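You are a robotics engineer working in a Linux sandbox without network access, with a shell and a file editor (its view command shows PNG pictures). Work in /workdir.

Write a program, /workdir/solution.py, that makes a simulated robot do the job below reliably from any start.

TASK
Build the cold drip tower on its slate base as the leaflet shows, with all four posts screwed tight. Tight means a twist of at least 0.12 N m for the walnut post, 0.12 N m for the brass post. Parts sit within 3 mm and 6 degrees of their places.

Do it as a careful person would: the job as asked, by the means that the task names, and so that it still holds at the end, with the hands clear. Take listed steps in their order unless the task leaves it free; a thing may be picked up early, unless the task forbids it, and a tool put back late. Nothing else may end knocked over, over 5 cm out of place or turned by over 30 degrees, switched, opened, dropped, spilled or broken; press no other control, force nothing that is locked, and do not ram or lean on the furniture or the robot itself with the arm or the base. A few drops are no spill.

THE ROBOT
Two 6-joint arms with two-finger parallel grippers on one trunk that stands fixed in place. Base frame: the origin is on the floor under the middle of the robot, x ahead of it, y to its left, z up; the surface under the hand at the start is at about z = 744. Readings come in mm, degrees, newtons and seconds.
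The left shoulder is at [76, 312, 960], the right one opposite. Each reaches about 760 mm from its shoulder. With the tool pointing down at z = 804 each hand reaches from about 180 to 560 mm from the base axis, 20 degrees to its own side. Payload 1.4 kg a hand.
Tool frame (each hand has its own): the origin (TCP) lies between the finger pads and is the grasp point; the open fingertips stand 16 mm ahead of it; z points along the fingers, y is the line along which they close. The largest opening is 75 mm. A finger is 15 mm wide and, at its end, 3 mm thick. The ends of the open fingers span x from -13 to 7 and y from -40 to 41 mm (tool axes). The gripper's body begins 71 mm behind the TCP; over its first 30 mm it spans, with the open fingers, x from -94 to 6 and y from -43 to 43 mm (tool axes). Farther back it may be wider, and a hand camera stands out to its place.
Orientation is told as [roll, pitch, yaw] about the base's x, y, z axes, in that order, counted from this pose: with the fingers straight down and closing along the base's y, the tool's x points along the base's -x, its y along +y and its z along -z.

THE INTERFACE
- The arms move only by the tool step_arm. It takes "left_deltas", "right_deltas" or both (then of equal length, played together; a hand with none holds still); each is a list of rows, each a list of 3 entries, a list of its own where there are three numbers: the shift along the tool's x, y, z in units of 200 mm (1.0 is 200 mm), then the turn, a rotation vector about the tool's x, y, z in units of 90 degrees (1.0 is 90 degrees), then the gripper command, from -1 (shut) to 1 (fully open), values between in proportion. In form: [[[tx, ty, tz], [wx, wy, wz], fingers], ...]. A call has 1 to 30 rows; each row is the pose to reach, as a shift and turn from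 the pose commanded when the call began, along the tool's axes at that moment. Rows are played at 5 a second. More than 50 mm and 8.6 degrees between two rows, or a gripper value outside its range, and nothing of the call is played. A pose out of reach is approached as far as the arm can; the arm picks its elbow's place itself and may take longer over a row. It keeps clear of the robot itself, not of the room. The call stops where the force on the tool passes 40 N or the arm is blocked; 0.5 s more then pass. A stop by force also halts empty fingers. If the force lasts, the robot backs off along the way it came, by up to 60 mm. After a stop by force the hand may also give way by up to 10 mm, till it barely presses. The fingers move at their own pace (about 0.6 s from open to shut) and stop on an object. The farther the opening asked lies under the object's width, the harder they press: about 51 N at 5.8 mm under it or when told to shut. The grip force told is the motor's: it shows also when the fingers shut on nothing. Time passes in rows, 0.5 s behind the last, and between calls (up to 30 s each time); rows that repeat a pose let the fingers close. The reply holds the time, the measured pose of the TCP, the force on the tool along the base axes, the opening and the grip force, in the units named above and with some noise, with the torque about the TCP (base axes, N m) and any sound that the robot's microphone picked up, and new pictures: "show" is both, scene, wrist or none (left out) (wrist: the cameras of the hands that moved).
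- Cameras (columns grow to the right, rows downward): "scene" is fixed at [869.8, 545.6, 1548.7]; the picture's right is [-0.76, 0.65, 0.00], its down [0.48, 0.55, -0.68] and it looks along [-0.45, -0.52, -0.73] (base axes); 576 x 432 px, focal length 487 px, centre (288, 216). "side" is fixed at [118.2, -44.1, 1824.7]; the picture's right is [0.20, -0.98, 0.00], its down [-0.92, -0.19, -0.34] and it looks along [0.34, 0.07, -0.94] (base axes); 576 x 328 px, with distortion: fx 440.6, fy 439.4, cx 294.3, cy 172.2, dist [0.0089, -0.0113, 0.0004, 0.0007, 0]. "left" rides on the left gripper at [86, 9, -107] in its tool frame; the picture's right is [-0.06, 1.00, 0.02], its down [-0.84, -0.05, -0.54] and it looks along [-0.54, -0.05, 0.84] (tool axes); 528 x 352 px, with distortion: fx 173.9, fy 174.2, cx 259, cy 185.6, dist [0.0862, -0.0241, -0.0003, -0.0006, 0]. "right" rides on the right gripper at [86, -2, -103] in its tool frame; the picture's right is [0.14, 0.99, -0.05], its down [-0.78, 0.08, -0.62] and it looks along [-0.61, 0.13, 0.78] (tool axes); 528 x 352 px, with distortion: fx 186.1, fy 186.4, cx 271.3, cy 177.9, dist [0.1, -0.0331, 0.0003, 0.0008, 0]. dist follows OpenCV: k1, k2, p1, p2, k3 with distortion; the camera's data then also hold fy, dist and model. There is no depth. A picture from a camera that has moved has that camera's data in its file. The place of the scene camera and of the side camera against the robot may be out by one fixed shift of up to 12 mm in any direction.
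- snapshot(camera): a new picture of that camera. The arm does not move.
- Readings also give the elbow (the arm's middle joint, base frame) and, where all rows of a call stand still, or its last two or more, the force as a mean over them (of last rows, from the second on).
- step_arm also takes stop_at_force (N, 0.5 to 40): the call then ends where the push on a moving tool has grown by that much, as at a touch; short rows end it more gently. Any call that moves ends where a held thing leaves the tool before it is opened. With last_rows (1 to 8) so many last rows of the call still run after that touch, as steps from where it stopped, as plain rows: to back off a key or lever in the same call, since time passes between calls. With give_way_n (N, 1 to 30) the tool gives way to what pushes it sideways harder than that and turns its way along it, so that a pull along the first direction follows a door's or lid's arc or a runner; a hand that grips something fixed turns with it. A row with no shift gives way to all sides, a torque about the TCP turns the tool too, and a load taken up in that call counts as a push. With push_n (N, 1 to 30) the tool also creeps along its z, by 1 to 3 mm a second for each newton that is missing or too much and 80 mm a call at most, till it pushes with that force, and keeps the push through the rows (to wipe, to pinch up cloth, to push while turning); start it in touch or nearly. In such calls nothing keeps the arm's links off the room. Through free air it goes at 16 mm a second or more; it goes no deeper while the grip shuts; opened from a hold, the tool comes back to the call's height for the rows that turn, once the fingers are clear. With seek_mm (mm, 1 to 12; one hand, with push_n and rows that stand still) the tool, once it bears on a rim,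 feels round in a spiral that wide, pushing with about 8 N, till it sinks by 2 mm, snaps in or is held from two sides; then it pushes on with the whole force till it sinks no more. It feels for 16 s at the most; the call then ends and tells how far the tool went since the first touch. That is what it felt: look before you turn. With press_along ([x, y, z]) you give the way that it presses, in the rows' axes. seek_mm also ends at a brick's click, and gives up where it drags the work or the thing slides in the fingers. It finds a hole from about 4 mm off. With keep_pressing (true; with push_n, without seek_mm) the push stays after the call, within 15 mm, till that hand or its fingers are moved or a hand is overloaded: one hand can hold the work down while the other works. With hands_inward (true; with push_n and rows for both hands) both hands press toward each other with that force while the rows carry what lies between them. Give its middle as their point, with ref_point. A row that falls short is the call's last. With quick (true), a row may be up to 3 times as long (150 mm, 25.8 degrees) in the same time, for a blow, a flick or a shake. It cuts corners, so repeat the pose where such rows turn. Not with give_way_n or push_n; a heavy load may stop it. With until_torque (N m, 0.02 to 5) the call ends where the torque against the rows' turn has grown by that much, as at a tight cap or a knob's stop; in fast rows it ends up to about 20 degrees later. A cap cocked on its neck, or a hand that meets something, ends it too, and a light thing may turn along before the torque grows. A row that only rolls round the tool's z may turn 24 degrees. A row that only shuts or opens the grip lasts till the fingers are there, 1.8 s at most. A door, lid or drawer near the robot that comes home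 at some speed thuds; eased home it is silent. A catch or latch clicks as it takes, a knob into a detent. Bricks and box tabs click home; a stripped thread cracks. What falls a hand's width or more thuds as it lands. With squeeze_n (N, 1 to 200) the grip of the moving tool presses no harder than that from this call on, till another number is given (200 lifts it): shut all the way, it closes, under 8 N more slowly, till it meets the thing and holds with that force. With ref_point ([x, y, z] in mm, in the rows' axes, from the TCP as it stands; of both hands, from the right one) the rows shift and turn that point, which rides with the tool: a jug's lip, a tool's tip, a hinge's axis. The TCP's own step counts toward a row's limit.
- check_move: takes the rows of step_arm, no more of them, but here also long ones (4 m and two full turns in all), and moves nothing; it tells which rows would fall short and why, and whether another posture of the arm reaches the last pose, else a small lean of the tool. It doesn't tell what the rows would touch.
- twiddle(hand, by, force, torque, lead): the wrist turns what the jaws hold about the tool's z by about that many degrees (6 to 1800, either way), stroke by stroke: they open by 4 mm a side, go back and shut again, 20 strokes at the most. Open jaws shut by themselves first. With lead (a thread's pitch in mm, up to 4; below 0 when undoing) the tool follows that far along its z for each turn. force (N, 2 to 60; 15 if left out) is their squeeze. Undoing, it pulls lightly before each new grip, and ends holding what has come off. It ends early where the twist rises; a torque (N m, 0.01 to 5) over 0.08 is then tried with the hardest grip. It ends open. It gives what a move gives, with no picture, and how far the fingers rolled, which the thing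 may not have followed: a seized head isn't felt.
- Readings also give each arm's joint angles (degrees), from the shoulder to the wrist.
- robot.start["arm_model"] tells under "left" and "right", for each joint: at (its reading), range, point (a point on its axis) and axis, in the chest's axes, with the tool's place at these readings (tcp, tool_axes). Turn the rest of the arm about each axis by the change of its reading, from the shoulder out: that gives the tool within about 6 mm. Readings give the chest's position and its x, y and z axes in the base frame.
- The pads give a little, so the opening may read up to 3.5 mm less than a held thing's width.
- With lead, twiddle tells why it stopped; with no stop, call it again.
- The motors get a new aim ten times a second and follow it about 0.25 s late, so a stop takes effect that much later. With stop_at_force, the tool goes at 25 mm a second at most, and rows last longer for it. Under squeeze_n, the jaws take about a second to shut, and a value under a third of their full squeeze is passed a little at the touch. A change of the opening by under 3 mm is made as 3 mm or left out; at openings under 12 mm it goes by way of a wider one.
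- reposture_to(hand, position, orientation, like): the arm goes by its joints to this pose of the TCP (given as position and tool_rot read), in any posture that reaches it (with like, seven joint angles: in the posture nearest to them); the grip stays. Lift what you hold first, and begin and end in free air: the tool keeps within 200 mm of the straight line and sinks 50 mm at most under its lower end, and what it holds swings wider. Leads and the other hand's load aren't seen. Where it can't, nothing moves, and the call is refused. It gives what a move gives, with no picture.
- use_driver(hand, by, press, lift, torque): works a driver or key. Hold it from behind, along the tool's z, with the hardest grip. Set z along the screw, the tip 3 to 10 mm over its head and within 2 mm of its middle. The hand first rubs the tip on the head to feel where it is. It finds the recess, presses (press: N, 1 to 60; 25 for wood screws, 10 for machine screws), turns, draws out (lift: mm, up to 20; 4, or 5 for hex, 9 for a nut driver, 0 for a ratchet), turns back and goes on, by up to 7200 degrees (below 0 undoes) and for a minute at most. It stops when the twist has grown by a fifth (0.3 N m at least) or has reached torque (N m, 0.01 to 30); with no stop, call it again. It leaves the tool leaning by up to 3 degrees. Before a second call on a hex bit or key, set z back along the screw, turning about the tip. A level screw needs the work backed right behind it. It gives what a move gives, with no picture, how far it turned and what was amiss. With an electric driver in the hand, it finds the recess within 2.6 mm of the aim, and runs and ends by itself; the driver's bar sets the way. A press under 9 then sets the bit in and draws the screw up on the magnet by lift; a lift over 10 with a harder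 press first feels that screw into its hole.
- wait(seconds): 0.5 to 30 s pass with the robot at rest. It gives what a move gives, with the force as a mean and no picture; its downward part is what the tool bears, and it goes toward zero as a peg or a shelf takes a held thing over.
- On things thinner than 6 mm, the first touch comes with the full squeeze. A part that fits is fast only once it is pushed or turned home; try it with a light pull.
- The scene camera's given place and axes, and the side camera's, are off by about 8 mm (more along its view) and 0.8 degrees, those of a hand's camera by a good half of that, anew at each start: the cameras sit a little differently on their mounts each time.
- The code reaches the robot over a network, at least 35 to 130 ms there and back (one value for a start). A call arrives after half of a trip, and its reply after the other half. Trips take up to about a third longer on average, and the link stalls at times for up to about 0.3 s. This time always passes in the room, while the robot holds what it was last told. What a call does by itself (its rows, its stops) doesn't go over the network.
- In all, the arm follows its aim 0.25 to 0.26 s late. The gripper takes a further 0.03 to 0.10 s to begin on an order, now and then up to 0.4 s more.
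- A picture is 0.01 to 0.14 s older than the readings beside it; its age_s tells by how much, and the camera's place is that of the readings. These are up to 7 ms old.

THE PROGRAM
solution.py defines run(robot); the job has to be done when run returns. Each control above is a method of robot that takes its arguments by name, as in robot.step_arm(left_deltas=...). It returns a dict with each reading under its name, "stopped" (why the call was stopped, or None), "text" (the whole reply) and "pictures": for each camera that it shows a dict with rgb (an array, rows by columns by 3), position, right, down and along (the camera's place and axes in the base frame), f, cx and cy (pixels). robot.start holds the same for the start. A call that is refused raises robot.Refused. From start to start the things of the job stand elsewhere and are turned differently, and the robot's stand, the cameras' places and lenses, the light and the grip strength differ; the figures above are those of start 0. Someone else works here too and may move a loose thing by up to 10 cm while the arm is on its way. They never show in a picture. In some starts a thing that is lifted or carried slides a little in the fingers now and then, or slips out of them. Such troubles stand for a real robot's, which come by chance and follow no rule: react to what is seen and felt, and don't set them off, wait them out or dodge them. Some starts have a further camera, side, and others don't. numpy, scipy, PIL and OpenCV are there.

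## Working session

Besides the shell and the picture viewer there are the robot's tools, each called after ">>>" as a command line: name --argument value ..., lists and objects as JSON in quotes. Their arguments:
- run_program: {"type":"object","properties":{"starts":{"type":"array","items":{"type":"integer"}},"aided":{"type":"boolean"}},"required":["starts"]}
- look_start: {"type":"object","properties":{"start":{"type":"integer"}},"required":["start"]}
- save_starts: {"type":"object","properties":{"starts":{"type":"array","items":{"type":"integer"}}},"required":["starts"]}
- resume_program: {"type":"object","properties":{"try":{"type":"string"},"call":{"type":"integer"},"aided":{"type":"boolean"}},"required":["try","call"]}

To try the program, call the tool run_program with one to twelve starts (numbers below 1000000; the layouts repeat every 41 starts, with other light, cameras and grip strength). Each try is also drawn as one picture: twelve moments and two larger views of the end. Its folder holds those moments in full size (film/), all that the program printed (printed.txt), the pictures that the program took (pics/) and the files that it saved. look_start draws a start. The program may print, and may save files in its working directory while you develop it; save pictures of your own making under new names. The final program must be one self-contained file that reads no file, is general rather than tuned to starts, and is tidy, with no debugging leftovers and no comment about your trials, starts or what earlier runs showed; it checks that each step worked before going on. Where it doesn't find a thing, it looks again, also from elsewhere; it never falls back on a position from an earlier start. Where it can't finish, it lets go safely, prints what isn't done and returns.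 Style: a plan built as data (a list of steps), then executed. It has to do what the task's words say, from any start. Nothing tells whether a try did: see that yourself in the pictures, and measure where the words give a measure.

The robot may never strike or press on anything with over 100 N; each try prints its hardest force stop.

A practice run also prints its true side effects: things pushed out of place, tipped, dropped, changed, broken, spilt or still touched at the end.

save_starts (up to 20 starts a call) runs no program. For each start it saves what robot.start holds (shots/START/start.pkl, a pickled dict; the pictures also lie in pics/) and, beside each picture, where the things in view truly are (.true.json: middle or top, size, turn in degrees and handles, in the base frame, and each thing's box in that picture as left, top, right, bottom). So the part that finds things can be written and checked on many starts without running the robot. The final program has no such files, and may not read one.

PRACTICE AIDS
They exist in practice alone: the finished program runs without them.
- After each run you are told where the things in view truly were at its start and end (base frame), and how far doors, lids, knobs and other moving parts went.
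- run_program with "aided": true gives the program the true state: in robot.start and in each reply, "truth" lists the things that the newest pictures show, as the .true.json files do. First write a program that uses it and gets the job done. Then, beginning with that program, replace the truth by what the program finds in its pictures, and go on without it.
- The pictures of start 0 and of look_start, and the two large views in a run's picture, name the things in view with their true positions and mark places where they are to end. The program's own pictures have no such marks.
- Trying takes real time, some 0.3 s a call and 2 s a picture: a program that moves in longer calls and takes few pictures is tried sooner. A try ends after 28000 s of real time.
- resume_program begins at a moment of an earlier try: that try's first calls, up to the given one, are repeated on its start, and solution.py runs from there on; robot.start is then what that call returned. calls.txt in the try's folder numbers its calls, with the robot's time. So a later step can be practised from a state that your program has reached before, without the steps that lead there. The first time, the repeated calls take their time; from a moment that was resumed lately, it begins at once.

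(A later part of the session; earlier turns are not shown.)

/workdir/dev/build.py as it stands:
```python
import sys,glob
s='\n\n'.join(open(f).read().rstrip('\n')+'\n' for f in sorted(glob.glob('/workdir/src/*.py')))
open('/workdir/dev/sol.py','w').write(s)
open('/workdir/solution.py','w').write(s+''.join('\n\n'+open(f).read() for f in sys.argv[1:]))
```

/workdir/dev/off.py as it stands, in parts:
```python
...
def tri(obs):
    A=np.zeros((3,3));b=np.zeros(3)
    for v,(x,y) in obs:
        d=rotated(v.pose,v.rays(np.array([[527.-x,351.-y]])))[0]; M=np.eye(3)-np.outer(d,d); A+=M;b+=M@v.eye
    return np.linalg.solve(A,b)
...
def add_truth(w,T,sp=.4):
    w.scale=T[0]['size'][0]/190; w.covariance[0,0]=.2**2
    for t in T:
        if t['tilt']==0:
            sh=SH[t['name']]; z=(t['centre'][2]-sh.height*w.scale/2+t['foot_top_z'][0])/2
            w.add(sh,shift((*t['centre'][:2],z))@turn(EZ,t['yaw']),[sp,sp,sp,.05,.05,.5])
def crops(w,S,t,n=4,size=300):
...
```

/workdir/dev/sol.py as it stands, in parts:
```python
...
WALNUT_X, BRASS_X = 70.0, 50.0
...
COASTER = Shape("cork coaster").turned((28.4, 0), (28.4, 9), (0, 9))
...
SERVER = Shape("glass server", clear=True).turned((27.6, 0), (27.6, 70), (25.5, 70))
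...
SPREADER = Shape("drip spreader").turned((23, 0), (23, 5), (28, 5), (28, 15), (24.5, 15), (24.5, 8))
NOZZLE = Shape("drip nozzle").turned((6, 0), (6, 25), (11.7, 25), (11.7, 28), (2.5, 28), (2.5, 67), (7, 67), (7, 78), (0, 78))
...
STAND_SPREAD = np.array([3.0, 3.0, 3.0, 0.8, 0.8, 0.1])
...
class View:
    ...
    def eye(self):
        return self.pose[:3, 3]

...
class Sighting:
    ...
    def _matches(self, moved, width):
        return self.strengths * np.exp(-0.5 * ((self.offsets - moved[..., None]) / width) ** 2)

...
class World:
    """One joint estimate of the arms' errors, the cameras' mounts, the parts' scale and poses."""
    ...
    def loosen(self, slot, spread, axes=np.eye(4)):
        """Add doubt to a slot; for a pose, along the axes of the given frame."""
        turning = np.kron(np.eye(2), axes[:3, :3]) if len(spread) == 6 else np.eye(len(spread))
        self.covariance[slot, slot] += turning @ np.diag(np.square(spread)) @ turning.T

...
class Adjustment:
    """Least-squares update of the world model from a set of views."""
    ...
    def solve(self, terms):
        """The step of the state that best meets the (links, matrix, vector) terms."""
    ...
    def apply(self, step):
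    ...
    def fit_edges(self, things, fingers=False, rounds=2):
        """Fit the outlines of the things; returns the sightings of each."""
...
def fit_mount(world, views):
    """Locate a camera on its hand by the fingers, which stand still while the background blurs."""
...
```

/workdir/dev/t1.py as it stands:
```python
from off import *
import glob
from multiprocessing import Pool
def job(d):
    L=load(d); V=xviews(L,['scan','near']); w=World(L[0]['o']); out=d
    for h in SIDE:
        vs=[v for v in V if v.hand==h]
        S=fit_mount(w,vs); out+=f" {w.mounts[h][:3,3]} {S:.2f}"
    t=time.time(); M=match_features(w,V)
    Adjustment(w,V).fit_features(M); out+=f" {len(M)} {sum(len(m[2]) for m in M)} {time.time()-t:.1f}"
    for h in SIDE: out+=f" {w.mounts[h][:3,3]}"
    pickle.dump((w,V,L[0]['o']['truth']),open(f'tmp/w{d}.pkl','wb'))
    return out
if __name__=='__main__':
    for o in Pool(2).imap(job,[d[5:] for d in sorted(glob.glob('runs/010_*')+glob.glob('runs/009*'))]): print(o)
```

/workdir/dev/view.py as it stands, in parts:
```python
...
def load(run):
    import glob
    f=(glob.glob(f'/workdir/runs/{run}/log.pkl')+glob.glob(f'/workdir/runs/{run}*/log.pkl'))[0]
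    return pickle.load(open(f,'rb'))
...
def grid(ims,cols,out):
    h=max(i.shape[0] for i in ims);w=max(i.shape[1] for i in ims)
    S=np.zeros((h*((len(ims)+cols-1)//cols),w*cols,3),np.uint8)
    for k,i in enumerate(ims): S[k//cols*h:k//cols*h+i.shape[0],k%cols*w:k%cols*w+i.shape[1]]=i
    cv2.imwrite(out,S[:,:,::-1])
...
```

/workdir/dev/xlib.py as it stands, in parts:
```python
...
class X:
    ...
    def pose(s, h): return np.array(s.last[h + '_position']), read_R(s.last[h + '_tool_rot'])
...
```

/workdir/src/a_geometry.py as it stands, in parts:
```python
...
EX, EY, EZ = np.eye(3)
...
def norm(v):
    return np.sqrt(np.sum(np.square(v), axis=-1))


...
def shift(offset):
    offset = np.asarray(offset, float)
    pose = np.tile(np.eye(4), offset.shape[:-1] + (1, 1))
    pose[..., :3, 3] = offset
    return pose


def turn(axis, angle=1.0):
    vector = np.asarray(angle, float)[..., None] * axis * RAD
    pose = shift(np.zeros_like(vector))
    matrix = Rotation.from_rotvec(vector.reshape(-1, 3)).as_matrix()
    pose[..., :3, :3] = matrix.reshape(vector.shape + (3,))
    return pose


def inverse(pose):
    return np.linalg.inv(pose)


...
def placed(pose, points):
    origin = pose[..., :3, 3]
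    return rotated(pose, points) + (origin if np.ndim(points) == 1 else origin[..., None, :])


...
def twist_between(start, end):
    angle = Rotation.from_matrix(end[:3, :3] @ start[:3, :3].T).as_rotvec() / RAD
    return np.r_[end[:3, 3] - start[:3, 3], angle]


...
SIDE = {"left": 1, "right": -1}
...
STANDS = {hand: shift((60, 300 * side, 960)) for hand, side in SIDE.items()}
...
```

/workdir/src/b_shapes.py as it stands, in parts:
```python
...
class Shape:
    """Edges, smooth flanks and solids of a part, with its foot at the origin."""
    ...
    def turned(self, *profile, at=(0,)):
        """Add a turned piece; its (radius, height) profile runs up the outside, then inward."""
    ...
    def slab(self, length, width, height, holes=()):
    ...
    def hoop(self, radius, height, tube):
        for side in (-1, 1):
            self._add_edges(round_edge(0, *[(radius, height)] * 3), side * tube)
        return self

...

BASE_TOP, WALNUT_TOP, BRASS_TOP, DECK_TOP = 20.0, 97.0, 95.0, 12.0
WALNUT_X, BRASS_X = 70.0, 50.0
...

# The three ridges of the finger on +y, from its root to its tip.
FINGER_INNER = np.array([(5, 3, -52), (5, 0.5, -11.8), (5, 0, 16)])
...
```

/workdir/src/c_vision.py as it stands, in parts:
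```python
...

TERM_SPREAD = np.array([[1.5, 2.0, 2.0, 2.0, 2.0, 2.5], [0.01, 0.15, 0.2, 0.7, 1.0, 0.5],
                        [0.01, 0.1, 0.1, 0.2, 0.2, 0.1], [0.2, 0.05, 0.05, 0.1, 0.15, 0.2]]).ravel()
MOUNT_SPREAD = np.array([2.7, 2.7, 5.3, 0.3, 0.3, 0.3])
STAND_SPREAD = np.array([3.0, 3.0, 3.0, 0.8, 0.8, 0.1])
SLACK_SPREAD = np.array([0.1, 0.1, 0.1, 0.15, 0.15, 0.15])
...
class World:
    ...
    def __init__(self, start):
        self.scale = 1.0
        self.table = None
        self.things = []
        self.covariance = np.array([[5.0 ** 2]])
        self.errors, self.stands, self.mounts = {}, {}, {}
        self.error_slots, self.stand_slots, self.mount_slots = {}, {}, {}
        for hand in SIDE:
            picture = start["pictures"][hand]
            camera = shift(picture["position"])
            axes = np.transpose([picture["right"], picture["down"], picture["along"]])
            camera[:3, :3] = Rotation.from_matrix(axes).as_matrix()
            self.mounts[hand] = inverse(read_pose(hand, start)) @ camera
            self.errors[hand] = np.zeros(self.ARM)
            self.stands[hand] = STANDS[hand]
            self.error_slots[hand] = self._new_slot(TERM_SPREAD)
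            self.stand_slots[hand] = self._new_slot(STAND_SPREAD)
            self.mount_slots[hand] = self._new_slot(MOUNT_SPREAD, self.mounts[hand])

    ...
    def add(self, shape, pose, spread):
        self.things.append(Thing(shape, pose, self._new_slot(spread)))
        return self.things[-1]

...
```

```bash
cd /workdir && cat > dev/t5.py <<'E'
from off import *
import glob
from multiprocessing import Pool
def job(d):
    w0,V,P0,G=pickle.load(open(f'tmp/l{d}.pkl','rb')); L=load(d); T=L[0]['o']['truth']
    sol.STAND_SPREAD[:]=[15,15,15,1,1,.01]
    w=World(L[0]['o']); add_truth(w,T,.5)
    for t in w.things:
        if t.shape in (SPREADER,NOZZLE,SERVER,COASTER): w.loosen(t.slot,[2,2,2,0,0,0])
    for h in SIDE: fit_mount(w,[v for v in V if v.hand==h])
    A=Adjustment(w,V); st=np.zeros(len(A.gone))
    for h in SIDE:
        st[w.error_slots[h]]=w0.errors[h]; st[w.stand_slots[h]]=twist_between(w.stands[h],inverse(G)@w0.stands[h])
    A.apply(st); S=A.fit_edges(list(w.things),False,3)
    pickle.dump((w,V,S),open(f'tmp/k{d}.pkl','wb'))
    return '\n'.join(f"{d[9:]} {h[0]} {twist_between(STANDS[h],w.stands[h])[:5]} {w.errors[h][[0,1,2,3,4,5,7,8,9,10]]} slack {np.std([v.posture.slack for v in V if v.hand==h],0)}" for h in SIDE)
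if __name__=='__main__':
    for o in Pool(2).imap(job,[d[5:] for d in sorted(glob.glob('runs/010_*')+glob.glob('runs/009*'))]): print(o)
E
python3 dev/t5.py
```

```text
82 l [ 1.69  3.38 -2.2   0.01 -1.19] [-0.22  0.35 -0.12  0.18  0.33 -5.72  0.04  0.06  0.49  0.89] slack [0.11 0.05 0.05 0.07 0.07 0.06]
82 r [11.22  0.37 -4.82 -0.01 -0.66] [ 0.46  1.22 -2.1   4.11 -1.25 -0.64 -0.01  0.15  0.21 -0.34] slack [0.13 0.08 0.09 0.17 0.16 0.15]
41 l [-0.47  3.15 -1.88  0.25 -1.29] [-0.18  0.77 -0.09  0.42  0.31 -6.06  0.03 -0.06  0.56  0.25] slack [0.05 0.08 0.02 0.13 0.05 0.05]
41 r [12.46  0.49 -5.94  0.06 -0.97] [ 0.44  0.73 -1.47  4.14 -1.24 -0.61  0.03  0.07  0.46  0.23] slack [0.09 0.07 0.03 0.11 0.13 0.11]
43 l [ 5.5  -0.18 -1.75  0.36 -1.06] [ 0.79  0.13  0.54  0.8  -2.08  2.15  0.06 -0.02  0.59  0.51] slack [0.08 0.05 0.04 0.09 0.08 0.07]
43 r [-19.33  -1.93   6.76  -0.39  -0.17] [-0.73 -0.2   1.71 -5.55  1.82  4.39  0.04 -0.17  0.44  0.29] slack [0.07 0.06 0.03 0.14 0.1  0.11]
47 l [-8.1   0.88 -5.71  0.11 -1.06] [-0.2  -0.66 -0.5  -1.52 -0.01  0.31  0.09  0.07  0.16  0.26] slack [0.04 0.04 0.02 0.07 0.05 0.05]
47 r [ 6.91  2.67 -0.15 -0.09 -0.81] [-0.46  0.53  0.11  1.19  0.18 -0.31  0.03  0.04  0.36  0.11] slack [0.06 0.06 0.04 0.08 0.09 0.1 ]
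49 l [ 8.36  1.34 -7.84  0.05 -0.97] [-0.3  -0.18 -0.36  2.16  0.35 -0.05  0.04  0.02  0.44  0.23] slack [0.05 0.06 0.03 0.09 0.06 0.08]
49 r [-10.13   7.12   1.01  -0.01  -0.32] [ 0.66 -0.33 -0.14 -1.7  -3.49 -1.05  0.08 -0.09  0.33 -0.06] slack [0.08 0.05 0.04 0.09 0.11 0.08]
52 l [ 9.25 -2.97 -1.28  0.29 -0.09] [-0.57 -1.77  0.19  1.69  2.21 -1.14  0.13  0.04  0.42  0.43] slack [0.1  0.11 0.07 0.1  0.11 0.14]
52 r [-10.63  -2.23   1.65  -0.27  -1.02] [-0.26 -0.23 -0.43 -2.94  1.32  1.05  0.08  0.18 -0.01  0.15] slack [0.05 0.05 0.03 0.04 0.08 0.1 ]
56 l [-9.64 -2.62 -1.55 -0.02 -1.  ] [-0.38 -0.16  0.6  -2.63  1.75 -0.16  0.06 -0.03  0.37  0.07] slack [0.06 0.06 0.04 0.09 0.06 0.07]
56 r [-0.3   1.34  5.72 -0.13 -0.5 ] [ 0.06  0.53  0.9  -1.17 -1.06  0.24  0.01  0.02  0.59  0.09] slack [0.08 0.08 0.03 0.09 0.11 0.1 ]
58 l [-4.95 -0.94 -4.67  0.08 -0.7 ] [ 0.2  -0.77  0.18 -0.85 -0.41  1.72  0.08 -0.05  0.43  0.43] slack [0.09 0.06 0.03 0.06 0.05 0.09]
58 r [23.69 -4.35 -7.11  0.08 -0.74] [-0.79  0.85  0.01  7.36  1.74  0.51  0.03 -0.25  0.83  0.11] slack [0.07 0.07 0.11 0.28 0.18 0.17]
69 l [-22.27  -3.68   5.23  -0.17  -1.26] [ 0.55  1.22  0.09 -5.9  -0.38  2.26  0.    0.12  0.03 -0.31] slack [0.05 0.05 0.04 0.13 0.12 0.1 ]
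69 r [ 7.92  1.78  1.17 -0.1  -0.55] [ 0.06  0.23  1.36  1.08 -0.87 -0.72  0.04 -0.15  0.62  0.4 ] slack [0.04 0.06 0.04 0.12 0.08 0.08]
72 l [-1.56 -0.6   0.41  0.29 -1.08] [-0.42  0.33 -0.19 -0.59  1.71 -3.8   0.06  0.06  0.19 -0.12] slack [0.04 0.07 0.05 0.07 0.06 0.06]
72 r [ 8.41  0.61 -8.37 -0.02 -0.49] [ 0.46 -0.59 -0.55  2.52 -1.27  1.13  0.05  0.    0.29  0.08] slack [0.03 0.04 0.03 0.07 0.05 0.07]
74 l [-6.57 -0.71 -5.14 -0.06 -0.5 ] [-0.42 -1.1  -0.69 -1.51  1.22 -0.08  0.07  0.16  0.09  0.31] slack [0.03 0.04 0.03 0.07 0.05 0.04]
74 r [ 1.32  1.68  4.05 -0.34 -0.65] [-0.1   1.13  0.01  0.68  0.05 -2.7   0.02 -0.07  0.37  0.02] slack [0.08 0.06 0.03 0.08 0.07 0.08]
76 l [ 3.22 -0.56  1.1   0.   -0.55] [ 0.3  -0.09  0.9  -0.17 -0.79  2.17  0.04 -0.01  0.56 -0.06] slack [0.06 0.04 0.03 0.07 0.05 0.08]
76 r [12.76 -0.24  0.61 -0.02 -1.15] [-0.34  0.49 -0.09  1.97  1.22 -0.95  0.05  0.21  0.24  0.01] slack [0.07 0.04 0.03 0.07 0.05 0.06]
81 l [-8.02 -2.1   2.44  0.08 -0.43] [-0.85  0.49 -0.47 -1.67  3.08 -2.47  0.04  0.03  0.19  0.46] slack [0.04 0.03 0.03 0.09 0.06 0.07]
81 r [ 0.75  2.82 -3.64  0.04 -0.67] [ 0.45 -0.73 -0.28 -0.17 -1.81 -0.45  0.06  0.12  0.23  0.41] slack [0.04 0.03 0.02 0.03 0.05 0.06]
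```

```bash
cd /workdir && cat > dev/t6.py <<'E'
from off import *
import glob,collections
A=collections.defaultdict(lambda:[np.zeros((3,3)),np.zeros(3),0,0])
for f in sorted(glob.glob(sys.argv[1] if len(sys.argv)>1 else 'tmp/k0*.pkl')):
    w,V,S=pickle.load(open(f,'rb'))
    for t in w.things:
        sh=t.shape; xs=np.unique(np.r_[0,sh.flanks[:,0],{'long deck':[-WALNUT_X,WALNUT_X],'short deck':[-BRASS_X,BRASS_X]}.get(sh.name,[])])
        E=sh.edges[:,0]
        for s in S.get(t,[]):
            P=placed(inverse(t.pose),s.points)/w.scale; g=s.slopes[:,:3]@t.pose[:3,:3]*w.scale
            m=s._matches(s.moved,1.0); tot=m.sum(1)+1e-9; r=(m*s.offsets).sum(1)/tot-s.moved; wt=s.trust*tot/(tot+.15)
            D=norm(P[:,None]-E); k=D.argmin(1); on=D.min(1)<.35
            for p,gg,rr,ww,kk,o,tr in zip(P,g,r,wt,k,on,s.trust):
                x=xs[np.argmin(abs(xs-p[0]))] if abs(p[0])>36 else 0; q=(E[kk] if o else p)-(x,0,0); rad=norm(q[:2]); out=np.r_[q[:2]/rad,0]; tg=sh.edges[kk,1]
                if sh.name=='slate base' and 25<rad<38 and x==0: key='hoop'; J=[gg@out,gg[2],norm(gg)]
                elif not sh.round and o and (abs(abs(E[kk,:2])-abs(E[:,:2]).max(0))<1e-6).any():
                    if abs(tg[2])>.5: continue
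                    a=int(abs(tg[0])>.5); key=f"slab {'xy'[a]} z={q[2]:.1f}"; J=[gg[a]*np.sign(p[a]),gg[2],0]
                elif o: key=f'x{abs(x):.0f} z={q[2]:5.1f} circle r={rad:.1f}'; J=[gg@out,gg[2],gg[0]*np.sign(x)]
                else:
                    f=sh.flanks
                    if not len(f): continue
                    f=f[np.argmin(norm(f[:,1:3]-(rad,q[2])))]; key=f'x{abs(x):.0f} z={f[2]//20*20:5.1f}+ flank r={f[1]:.1f}'; J=[gg@out,0,gg[0]*np.sign(x)]
                J=np.array(J); a=A[sh.name,key]; a[0]+=ww*np.outer(J,J); a[1]+=ww*rr*J; a[2]+=ww; a[3]+=tr
last=None
for (n,k),a in sorted(A.items()):
    if a[3]>15:
        if n!=last: print(n); last=n
        print('  ',k,np.linalg.solve(a[0]+np.eye(3)*.5,a[1]),int(a[3]),round(a[2]/a[3],2))
E
python3 dev/t6.py
```

```text
amber grounds glass
   x0 z=  0.0 circle r=14.0 [-0.47 -0.38  0.  ] 369 0.82
   x0 z=  0.0+ flank r=27.0 [0.04 0.   0.  ] 308 0.85
   x0 z= 12.0 circle r=27.0 [-0.25  0.45  0.  ] 2514 0.8
   x0 z= 20.0+ flank r=27.0 [0.09 0.   0.  ] 873 0.84
   x0 z= 40.0+ flank r=27.0 [0.04 0.   0.  ] 953 0.83
   x0 z= 60.0+ flank r=27.0 [0.18 0.   0.  ] 241 0.79
   x0 z= 66.0 circle r=27.0 [ 0.06 -0.36  0.  ] 2748 0.81
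black seat ring
   x0 z=  0.0 circle r=18.0 [0.84 1.57 0.  ] 1264 0.82
   x0 z=  0.0+ flank r=24.0 [0.07 0.   0.  ] 226 0.85
   x0 z=  9.0 circle r=24.0 [-0.23 -0.74  0.  ] 2989 0.83
   x0 z= 16.0 circle r=15.0 [-0.21 -0.09  0.  ] 2991 0.78
   x0 z= 16.0 circle r=24.0 [-0.05 -0.03  0.  ] 4103 0.85
blue water glass
   x0 z=  0.0 circle r=14.0 [-0.31 -0.51  0.  ] 381 0.79
   x0 z=  0.0+ flank r=27.0 [0.06 0.   0.  ] 305 0.81
   x0 z= 12.0 circle r=27.0 [-0.05  0.68  0.  ] 2454 0.8
   x0 z= 20.0+ flank r=27.0 [0.07 0.   0.  ] 930 0.82
   x0 z= 40.0+ flank r=27.0 [0.06 0.   0.  ] 951 0.82
   x0 z= 60.0+ flank r=27.0 [0.06 0.   0.  ] 877 0.8
   x0 z= 80.0 circle r=27.0 [ 0.01 -0.25  0.  ] 2429 0.81
brass finial
   x0 z=  0.0 circle r=9.4 [-0.4  -0.36  0.  ] 1418 0.81
   x0 z=  0.0+ flank r=9.4 [-0.28  0.    0.  ] 1095 0.81
   x0 z= 19.0 circle r=9.4 [-0.26  0.23  0.  ] 1249 0.6
   x0 z= 20.0+ flank r=7.2 [-0.12  0.    0.  ] 203 0.69
   x0 z= 25.5 circle r=5.0 [ 0.03 -0.61  0.  ] 338 0.56
cork coaster
   x0 z=  0.0 circle r=28.4 [0.06 0.43 0.  ] 2328 0.83
   x0 z=  0.0+ flank r=28.4 [0.13 0.   0.  ] 483 0.75
   x0 z=  9.0 circle r=28.4 [ 0.29 -0.33  0.  ] 3210 0.76
drip nozzle
   x0 z=  0.0 circle r=6.0 [-0.55  0.7   0.  ] 326 0.54
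   x0 z=  0.0+ flank r=6.0 [-0.05  0.    0.  ] 640 0.64
   x0 z= 20.0+ flank r=11.7 [-0.14  0.    0.  ] 397 0.69
   x0 z= 20.0+ flank r=2.5 [-0.18  0.    0.  ] 357 0.72
   x0 z= 25.0 circle r=11.7 [-0.07  0.99  0.  ] 493 0.75
   x0 z= 28.0 circle r=11.7 [-0.04  0.48  0.  ] 529 0.74
   x0 z= 28.0 circle r=2.5 [-0.22  0.81  0.  ] 123 0.62
   x0 z= 40.0+ flank r=2.5 [-0.18  0.    0.  ] 605 0.74
   x0 z= 60.0+ flank r=2.5 [0.45 0.   0.  ] 124 0.59
   x0 z= 60.0+ flank r=7.0 [0.38 0.   0.  ] 535 0.74
   x0 z= 67.0 circle r=7.0 [ 0.55 -0.3   0.  ] 358 0.7
   x0 z= 78.0 circle r=7.0 [ 0.1 -0.4  0. ] 460 0.77
drip spreader
   x0 z=  0.0 circle r=23.0 [0.29 0.29 0.  ] 319 0.64
   x0 z=  0.0+ flank r=23.0 [0.56 0.   0.  ] 224 0.67
   x0 z=  0.0+ flank r=28.0 [0.09 0.   0.  ] 3297 0.72
   x0 z=  5.0 circle r=28.0 [-0.25 -0.3   0.  ] 1078 0.63
   x0 z= 15.0 circle r=24.5 [ 0.23 -0.13  0.  ] 857 0.73
   x0 z= 15.0 circle r=28.0 [ 0.06 -0.27  0.  ] 1327 0.78
glass server
   x0 z=  0.0 circle r=27.6 [-0.52 -0.29  0.  ] 1057 0.82
   x0 z=  0.0+ flank r=27.6 [-0.37  0.    0.  ] 2245 0.76
   x0 z= 20.0+ flank r=27.6 [0.06 0.   0.  ] 915 0.79
   x0 z= 40.0+ flank r=27.6 [0.2 0.  0. ] 944 0.79
   x0 z= 60.0+ flank r=27.6 [0.04 0.   0.  ] 1719 0.76
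   x0 z= 70.0 circle r=27.6 [ 0.16 -0.59  0.  ] 1205 0.74
long deck
   slab x z=0.0 [-0.01  0.41  0.  ] 603 0.85
   slab x z=12.0 [ 0.18 -0.18  0.  ] 1226 0.84
   slab y z=0.0 [0.06 0.33 0.  ] 2331 0.86
   slab y z=12.0 [ 0.15 -0.17  0.  ] 3234 0.85
   x0 z= 12.0 circle r=19.0 [ 0.1  -0.14  0.  ] 1172 0.79
   x50 z=  0.0+ flank r=4.0 [-0.38  0.    0.01] 203 0.71
   x50 z= 12.0 circle r=4.0 [-0.55 -0.24  0.11] 317 0.66
   x50 z= 20.0+ flank r=4.0 [-0.6   0.   -0.07] 98 0.63
   x50 z= 23.0 circle r=4.0 [-1.    0.51  0.09] 344 0.7
   x70 z= 12.0 circle r=5.5 [-0.53  0.21  1.72] 547 0.7
short deck
   slab x z=0.0 [0.02 0.14 0.  ] 1419 0.86
   slab x z=12.0 [ 0.2  -0.12  0.  ] 2601 0.84
   slab y z=0.0 [-0.04  0.14  0.  ] 3389 0.85
   slab y z=12.0 [ 0.05 -0.13  0.  ] 5259 0.85
   x0 z= 12.0 circle r=19.0 [ 0.21 -0.07  0.  ] 2178 0.77
   x50 z= 12.0 circle r=5.0 [-0.84  0.02  0.2 ] 1154 0.8
slate base
   hoop [ 0.05  0.15 -0.05] 8534 0.85
   slab x z=0.0 [0.14 0.8  0.  ] 3604 0.84
   slab x z=20.0 [ 0.26 -0.43  0.  ] 6836 0.84
   slab y z=0.0 [-0.06  0.69  0.  ] 6096 0.84
   slab y z=20.0 [ 0.24 -0.56  0.  ] 12038 0.84
   x70 z= 20.0 circle r=4.0 [-0.44 -0.66  1.06] 844 0.54
   x70 z= 20.0+ flank r=4.0 [-0.36  0.    1.14] 928 0.66
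   x70 z= 31.0 circle r=4.0 [-0.34 -0.07  1.28] 912 0.49
walnut cover
   x0 z=  0.0 circle r=23.0 [0.98 1.15 0.  ] 589 0.83
   x0 z=  0.0+ flank r=27.4 [0.33 0.   0.  ] 154 0.85
   x0 z=  0.0+ flank r=7.0 [0.58 0.   0.  ] 166 0.56
   x0 z=  5.0 circle r=27.4 [-0.14 -0.31  0.  ] 1449 0.84
   x0 z= 13.0 circle r=27.4 [ 0.23 -0.16  0.  ] 2467 0.84
   x0 z= 13.0 circle r=7.0 [0.48 1.22 0.  ] 244 0.71
   x0 z= 20.0+ flank r=7.0 [-0.47  0.    0.  ] 165 0.63
   x0 z= 26.0 circle r=7.0 [-0.59 -0.3   0.  ] 591 0.75
walnut post
   x0 z=  0.0 circle r=10.0 [-0.1  0.1  0. ] 1069 0.78
   x0 z=  0.0+ flank r=10.0 [-0.15  0.    0.  ] 973 0.81
   x0 z= 20.0+ flank r=10.0 [-0.13  0.    0.  ] 1034 0.82
   x0 z= 40.0+ flank r=10.0 [-0.06  0.    0.  ] 1068 0.82
   x0 z= 60.0+ flank r=10.0 [-0.07  0.    0.  ] 1071 0.83
   x0 z= 80.0+ flank r=10.0 [0.03 0.   0.  ] 822 0.82
   x0 z= 80.0+ flank r=4.5 [0.35 0.   0.  ] 90 0.53
   x0 z= 97.0 circle r=10.0 [-0.02 -0.19  0.  ] 834 0.7
   x0 z= 97.0 circle r=4.5 [0.28 0.   0.  ] 128 0.62
   x0 z=100.0+ flank r=4.5 [0.12 0.   0.  ] 272 0.46
   x0 z=107.5 circle r=4.5 [-0.06  0.08  0.  ] 412 0.69
white filter
   x0 z=  0.0 circle r=22.5 [-0.05  0.68  0.  ] 2036 0.8
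   x0 z=  0.0+ flank r=2.5 [0.03 0.   0.  ] 418 0.82
   x0 z=  0.0+ flank r=22.5 [0.53 0.   0.  ] 140 0.81
   x0 z=  6.0 circle r=2.5 [-0.12 -0.04  0.  ] 223 0.75
   x0 z=  6.0 circle r=22.5 [ 0.34 -0.34  0.  ] 2196 0.83
   x0 z= 20.0+ flank r=2.5 [-0.06  0.    0.  ] 115 0.49
   x0 z= 20.0+ flank r=7.0 [0. 0. 0.] 308 0.75
   x0 z= 30.0 circle r=7.0 [-0.21 -0.3   0.  ] 604 0.72
   x0 z= 40.5 circle r=7.0 [-0.38 -0.47  0.  ] 809 0.74
```

```bash
cd /workdir && python3 - <<'E'
s=open('src/b_shapes.py').read()
a=s.index("BASE_TOP, WALNUT_TOP"); b=s.index("# The three ridges")
s=s[:a]+'''BASE_TOP, WALNUT_TOP, BRASS_TOP, DECK_TOP = 19.6, 97.0, 104.0, 12.0
WALNUT_X, BRASS_X = 72.0, 50.0

BASE = (Shape("slate base").slab(190, 120, BASE_TOP).hoop(31.5, 21.6, 1.45)
        .turned((3.5, BASE_TOP), (3.5, 30.5), (0, 30.5), at=(-WALNUT_X, WALNUT_X)))
LONG_DECK = (Shape("long deck").slab(170, 58, DECK_TOP, [(0, 19.2), (-WALNUT_X, 5.2), (WALNUT_X, 5.2)])
             .turned((3.5, DECK_TOP), (3.5, 22.7), (0, 22.7), at=(-BRASS_X, BRASS_X)))
SHORT_DECK = Shape("short deck").slab(128, 58, DECK_TOP, [(0, 19.2), (-BRASS_X, 4.1), (BRASS_X, 4.1)])
COASTER = Shape("cork coaster").turned((28.4, 0), (28.5, 8.6), (0, 8.6))
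WALNUT_POST = Shape("walnut post").turned((9.9, 0), (9.9, WALNUT_TOP), (4.7, WALNUT_TOP), (4.6, 107.5), (0, 107.5))
BRASS_POST = Shape("brass post").turned((9, 0), (9, BRASS_TOP), (3.7, BRASS_TOP), (3.7, 126), (0, 126))
SERVER = Shape("glass server", clear=True).turned((27.2, 0), (27.9, 69.5), (25.5, 69.5))
RING = Shape("black seat ring").turned((18, 0), (19, 8.3), (23.9, 8.3), (23.9, 16), (14.8, 16), (14.8, 0))
AMBER_GLASS = Shape("amber grounds glass", clear=True).turned((13.6, 0), (14, 12.6), (27, 12.6), (27, 65.7), (24.5, 65.7))
BLUE_GLASS = Shape("blue water glass", clear=True).turned((13.6, 0), (14, 12.6), (27, 12.6), (27, 79.7), (24.5, 79.7))
FILTER = Shape("white filter").turned((22.3, 0), (22.8, 5.6), (2.5, 5.6), (2.5, 29.7), (6.9, 29.7), (6.7, 40), (0, 40))
SPREADER = Shape("drip spreader").turned((23.2, 0), (23.5, 5), (28, 5), (28, 14.7), (24.7, 14.7), (24.7, 8))
NOZZLE = Shape("drip nozzle").turned((5.4, 0), (6.2, 26.2), (11.6, 26.2), (11.6, 28.8), (2.3, 28.8), (2.3, 66.7),
                                     (7.5, 66.7), (7.3, 77.5), (0, 77.5))
COVER = Shape("walnut cover").turned((23.3, 0), (23.5, 5), (27.4, 5), (27.6, 12.9), (6.8, 12.9), (6.6, 25.5), (0, 25.5))
FINIAL = Shape("brass finial").turned((9, 0), (9.2, 19.2), (5, 25), (0, 25))
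HOLDER = Shape("nozzle holder").turned((15, 0), (15, 26), (7, 26), (7, 0))

'''+s[b:]
open('src/b_shapes.py','w').write(s)
s=open('src/c_vision.py').read()
s=s.replace("[[1.5, 2.0, 2.0, 2.0, 2.0, 2.5], [0.01, 0.15, 0.2, 0.7, 1.0, 0.5]","[[0.6, 0.9, 1.0, 3.0, 2.0, 2.5], [0.01, 0.07, 0.13, 0.45, 0.6, 0.5]").replace("[3.0, 3.0, 3.0, 0.8, 0.8, 0.1]","[10.0, 3.5, 4.5, 0.25, 0.8, 0.1]")
open('src/c_vision.py','w').write(s)
s=open('dev/t5.py').read()
s=s.replace("w.loosen(t.slot,[2,2,2,0,0,0])","pass").replace("add_truth(w,T,.5)","add_truth(w,T,.3)")
open('dev/t5.py','w').write(s)
E
python3 dev/build.py; python3 dev/t5.py | head -2; python3 dev/t6.py | awk '{ if ($0 !~ /\[/) print; else { s=$0; sub(/.*\[/,"",s); sub(/\].*/,"",s); split(s,a," "); if (a[1]*a[1]+a[2]*a[2]+a[3]*a[3]>0.16) print } }'
cat > dev/t7.py <<'E'
from off import *
w,V,S=pickle.load(open('tmp/k009_start82.pkl','rb'))
b=tri([(V[32],(547/1.75,(1043-616)/1.75)),(V[30],((1661-924)/1.75,(800-616)/1.75))]); print(b,(b[2]-755)/w.scale)
b2=tri([(V[32],(533/1.75,(1080-616)/1.75)),(V[30],((1643-924)/1.75,(838-616)/1.75))]); print(b2,(b2[2]-755)/w.scale)
h=tri([(V[52],(325/1.2,(1623-1266)/1.2)),(V[53],((943-634)/1.2,(1618-1266)/1.2)),(V[44],((1817-1268)/1.2,(675-422)/1.2))]); print(h,(h[2]-755)/w.scale)
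a=w.add(BRASS_POST,shift((*b[:2],754.7)),[2,2,.2,.01,.01,1]); c=w.add(HOLDER,shift((*h[:2],754.7)),[2,2,.2,.01,.01,1])
S=Adjustment(w,V).fit_edges([a,c,w.things[9],w.things[11]],False,4)
pickle.dump((w,V,{k:S[k] for k in (a,c)}),open('tmp/kx.pkl','wb'))
grid(sum([crops(w,S,t,6,300) for t in (a,c,w.things[9],w.things[11])],[]),6,'tmp/a.png')
E
python3 dev/t7.py; python3 dev/t6.py tmp/kx.pkl
```

```text
82 l [ 1.96  3.59 -3.8  -0.07 -1.21] [-0.25  0.1  -0.06  0.21  0.32 -5.69  0.05  0.05  0.47  0.2 ] slack [0.1  0.05 0.05 0.06 0.07 0.06]
82 r [11.53  0.93 -5.68 -0.04 -0.71] [ 0.44  0.95 -1.19  4.09 -1.24 -0.77  0.01 -0.    0.5  -0.12] slack [0.12 0.07 0.08 0.16 0.13 0.11]
amber grounds glass
   x0 z=  0.0 circle r=13.6 [-0.12 -0.55  0.  ] 374 0.83
   x0 z= 12.6 circle r=27.0 [-0.15  0.53  0.  ] 2499 0.83
black seat ring
   x0 z=  0.0 circle r=18.0 [0.71 1.31 0.  ] 1142 0.83
   x0 z=  8.3 circle r=23.9 [-0.19 -0.49  0.  ] 2795 0.83
blue water glass
   x0 z=  0.0 circle r=13.6 [-0.17 -0.71  0.  ] 374 0.8
   x0 z= 12.6 circle r=27.0 [-0.09  0.52  0.  ] 2453 0.81
brass finial
   x0 z= 25.0 circle r=5.0 [ 0.04 -0.56  0.  ] 300 0.58
cork coaster
drip nozzle
   x0 z=  0.0 circle r=5.4 [-0.6   0.84  0.  ] 367 0.57
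   x0 z=  0.0+ flank r=5.5 [-0.57  0.    0.  ] 124 0.59
   x0 z=  0.0+ flank r=5.7 [0.49 0.   0.  ] 64 0.68
   x0 z=  0.0+ flank r=5.8 [0.59 0.   0.  ] 98 0.69
   x0 z=  0.0+ flank r=5.9 [0.58 0.   0.  ] 33 0.49
   x0 z=  0.0+ flank r=6.0 [0.53 0.   0.  ] 72 0.68
   x0 z= 26.2 circle r=11.6 [-0.05  0.68  0.  ] 619 0.8
   x0 z= 28.8 circle r=2.3 [-0.04  0.7   0.  ] 166 0.67
   x0 z= 60.0+ flank r=7.4 [0.42 0.   0.  ] 70 0.8
   x0 z= 77.5 circle r=7.3 [ 0.06 -0.41  0.  ] 672 0.79
drip spreader
   x0 z=  0.0 circle r=23.2 [-0.39 -0.82  0.  ] 412 0.6
   x0 z=  5.0 circle r=28.0 [-0.55 -0.51  0.  ] 1517 0.63
   x0 z= 14.7 circle r=24.7 [ 0.21 -0.46  0.  ] 1057 0.74
   x0 z= 14.7 circle r=28.0 [ 0.08 -0.56  0.  ] 1765 0.81
glass server
   x0 z=  0.0 circle r=27.2 [-0.45 -0.17  0.  ] 2392 0.79
   x0 z=  0.0+ flank r=27.2 [-0.47  0.    0.  ] 160 0.79
long deck
   slab x z=0.0 [0.05 0.49 0.  ] 602 0.85
   slab y z=0.0 [0.04 0.4  0.  ] 2327 0.86
   x50 z= 12.0 circle r=3.5 [-0.38 -0.35  0.12] 240 0.68
   x50 z= 22.7 circle r=3.5 [-0.49  0.44  0.19] 262 0.75
short deck
slate base
   slab x z=0.0 [0.11 0.79 0.  ] 3598 0.84
   slab x z=19.6 [ 0.29 -0.41  0.  ] 6810 0.84
   slab y z=0.0 [-0.04  0.8   0.  ] 6158 0.84
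   slab y z=19.6 [ 0.24 -0.55  0.  ] 11906 0.85
   x72 z= 19.6 circle r=3.5 [-0.2  -0.72  0.31] 646 0.74
   x72 z= 30.5 circle r=3.5 [-0.32  0.33  0.24] 707 0.74
walnut cover
   x0 z=  0.0 circle r=23.3 [0.9  1.16 0.  ] 667 0.83
   x0 z=  0.0+ flank r=6.7 [0.7 0.  0. ] 109 0.48
   x0 z=  0.0+ flank r=6.8 [0.84 0.   0.  ] 57 0.6
   x0 z=  5.0 circle r=27.4 [-0.18 -0.39  0.  ] 1312 0.83
   x0 z= 12.9 circle r=6.8 [0.61 1.22 0.  ] 248 0.69
   x0 z= 20.0+ flank r=6.6 [-0.43  0.    0.  ] 114 0.66
walnut post
white filter
   x0 z=  0.0 circle r=22.3 [-0.11  0.65  0.  ] 1839 0.8
[536.8  113.3  883.07] 121.97509738034492
[537.09 113.89 859.6 ] 99.62317956929486
[ 546.49 -419.62  782.12] 25.827043211325062
brass post
   x0 z=  0.0 circle r=9.0 [-0.27  0.12  0.  ] 237 0.83
   x0 z=  0.0+ flank r=9.0 [-0.06  0.    0.  ] 273 0.77
   x0 z= 20.0+ flank r=9.0 [0.06 0.   0.  ] 310 0.85
   x0 z= 40.0+ flank r=9.0 [0. 0. 0.] 314 0.86
   x0 z= 60.0+ flank r=9.0 [-0.  0.  0.] 311 0.85
   x0 z= 80.0+ flank r=9.0 [-0.02  0.    0.  ] 301 0.82
   x0 z=100.0+ flank r=3.7 [0.02 0.   0.  ] 175 0.77
   x0 z=100.0+ flank r=9.0 [-0.26  0.    0.  ] 30 0.62
   x0 z=104.0 circle r=3.7 [ 0.11 -0.48  0.  ] 36 0.63
   x0 z=104.0 circle r=9.0 [-0.35 -0.62  0.  ] 167 0.58
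   x0 z=120.0+ flank r=3.7 [0.1 0.  0. ] 67 0.65
   x0 z=126.0 circle r=3.7 [ 0.12 -0.12  0.  ] 77 0.56
nozzle holder
   x0 z=  0.0 circle r=15.0 [0.14 0.1  0.  ] 238 0.8
   x0 z=  0.0+ flank r=15.0 [0.1 0.  0. ] 168 0.77
   x0 z= 20.0+ flank r=15.0 [0.34 0.   0.  ] 47 0.64
   x0 z= 26.0 circle r=15.0 [0.43 0.05 0.  ] 312 0.75
   x0 z= 26.0 circle r=7.0 [ 0.2 -0.1  0. ] 147 0.83
```

View /workdir/tmp/a.png

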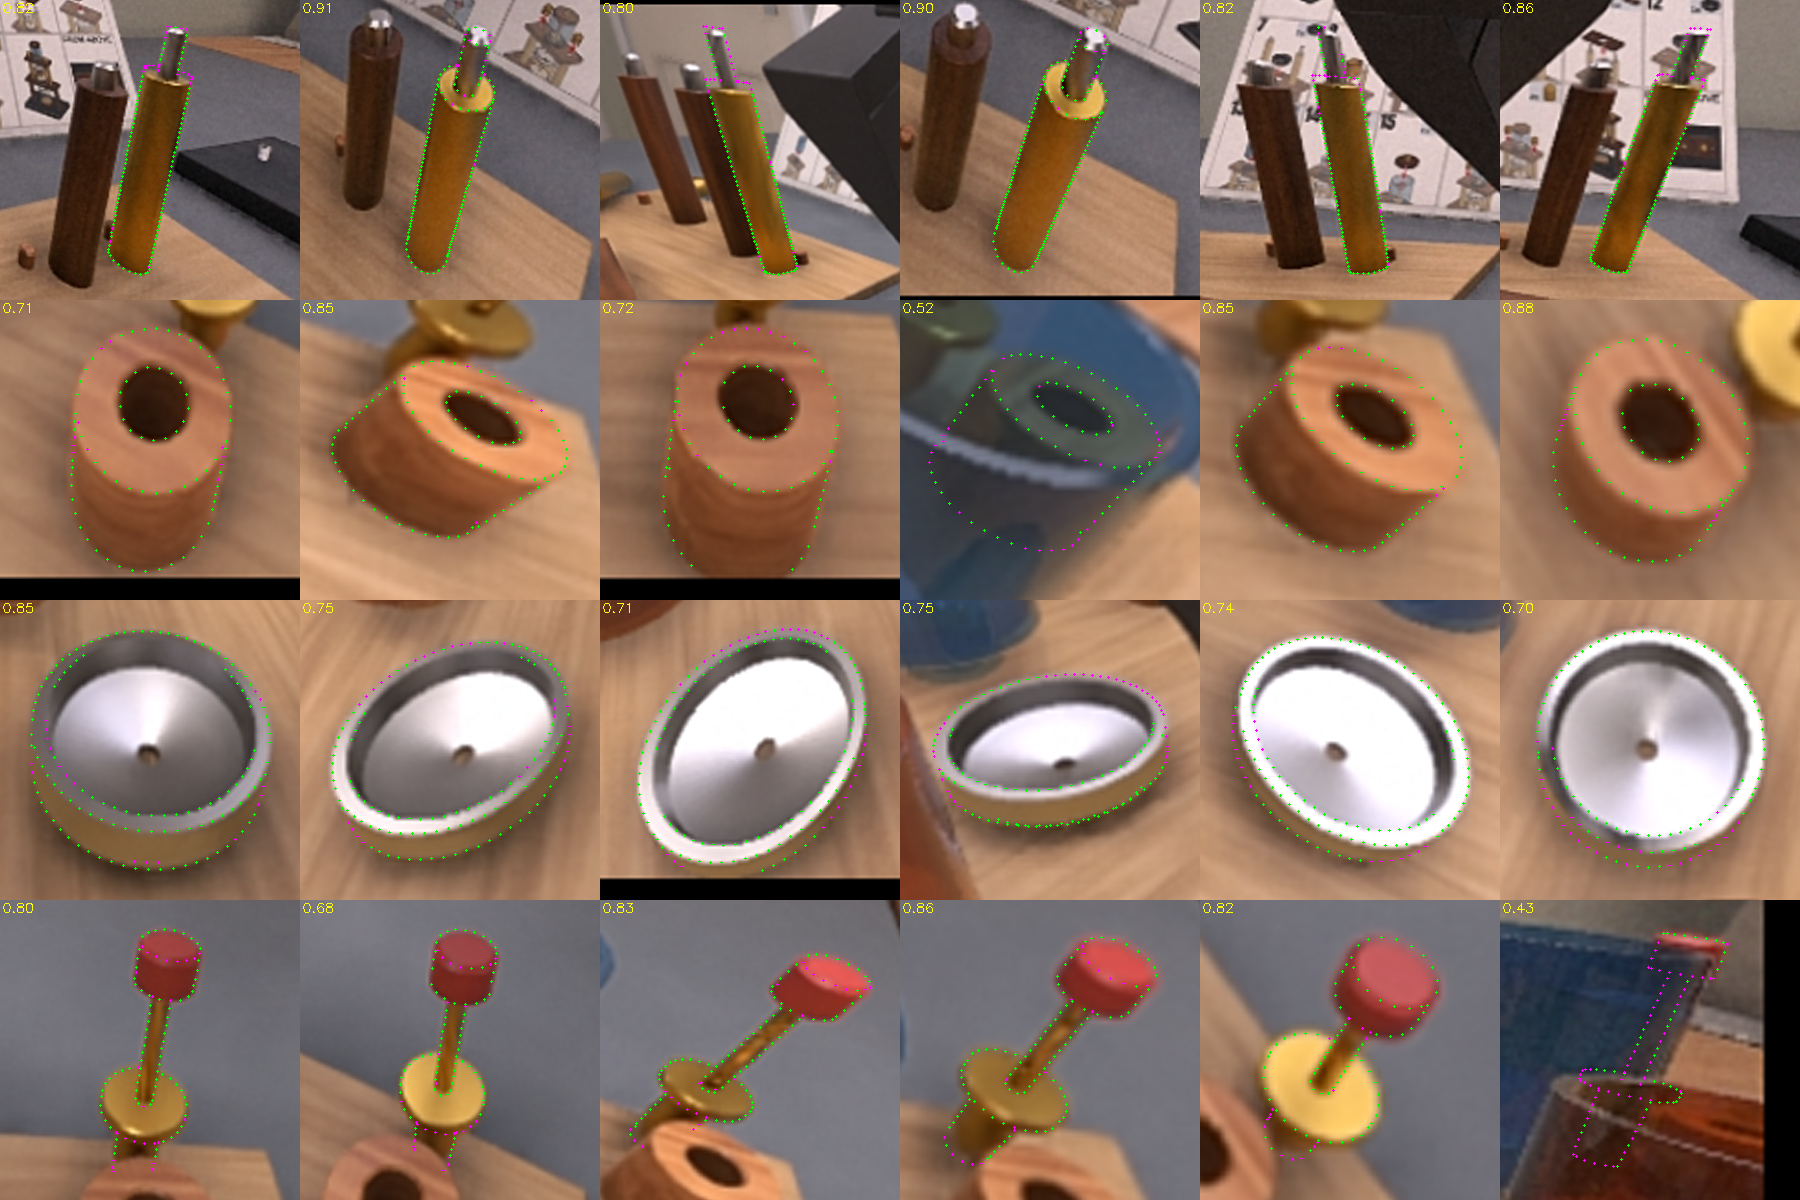

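```bash
cd /workdir && python3 - <<'E'
s=open('src/b_shapes.py').read()
s=s.replace("19.6, 97.0, 104.0","19.6, 97.0, 100.0").replace("(3.7, BRASS_TOP), (3.7, 126), (0, 126)","(3.8, BRASS_TOP), (3.8, 123), (0, 123)").replace("(15, 0), (15, 26), (7, 26), (7, 0)","(15.2, 0), (15.3, 26), (7.2, 26), (7.2, 0)")
s=s.replace("(18, 0), (19, 8.3), (23.9, 8.3)","(18.5, 0), (19, 7.5), (23.9, 7.5)").replace("(14, 12.6), (27, 12.6)","(14, 13.4), (27, 13.4)").replace("(27.2, 0), (27.9","(26.9, 0), (27.9").replace("(6.2, 26.2), (11.6, 26.2), (11.6, 28.8), (2.3, 28.8)","(6.6, 27), (11.6, 27), (11.6, 29.2), (2.3, 29.2)").replace("(5.4, 0)","(5.8, 0)").replace("(6.8, 12.9), (6.6, 25.5)","(7.5, 12.9), (6.6, 25.5)").replace("(23.3, 0), (23.5, 5), (27.4, 5)","(23.6, 0), (24, 4.5), (27.3, 4.5)")
s=s.replace("(23.2, 0), (23.5, 5), (28, 5), (28, 14.7), (24.7, 14.7)","(23.2, 0), (23.5, 4.2), (27.7, 4.2), (28, 14.4), (24.8, 14.4)")
open('src/b_shapes.py','w').write(s)
s=open('src/c_vision.py').read()
s=s.replace("self.stands[hand] = STANDS[hand]","self.stands[hand] = STANDS[hand] @ turn(EY, STAND_PITCH)").replace("STAND_SPREAD = np.array([10.0, 3.5, 4.5, 0.25, 0.8, 0.1])","STAND_SPREAD = np.array([10.0, 3.5, 4.5, 0.25, 0.4, 0.1])\nSTAND_PITCH = -0.75")
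open('src/c_vision.py','w').write(s)
E
python3 dev/build.py; python3 dev/t1.py > /dev/null; cat > dev/t7.py <<'E'
from off import *
import glob
ims=[]
for f in sorted(glob.glob('tmp/k010*.pkl')):
    w,V,S=pickle.load(open(f,'rb')); ims+=[V[5].rgb[::-1,::-1],V[18].rgb[::-1,::-1]]
grid([cv2.resize(np.ascontiguousarray(i),None,fx=.8,fy=.8,interpolation=cv2.INTER_AREA) for i in ims],4,'tmp/a.png')
E
python3 dev/t7.py
```

```text
(no output)
```

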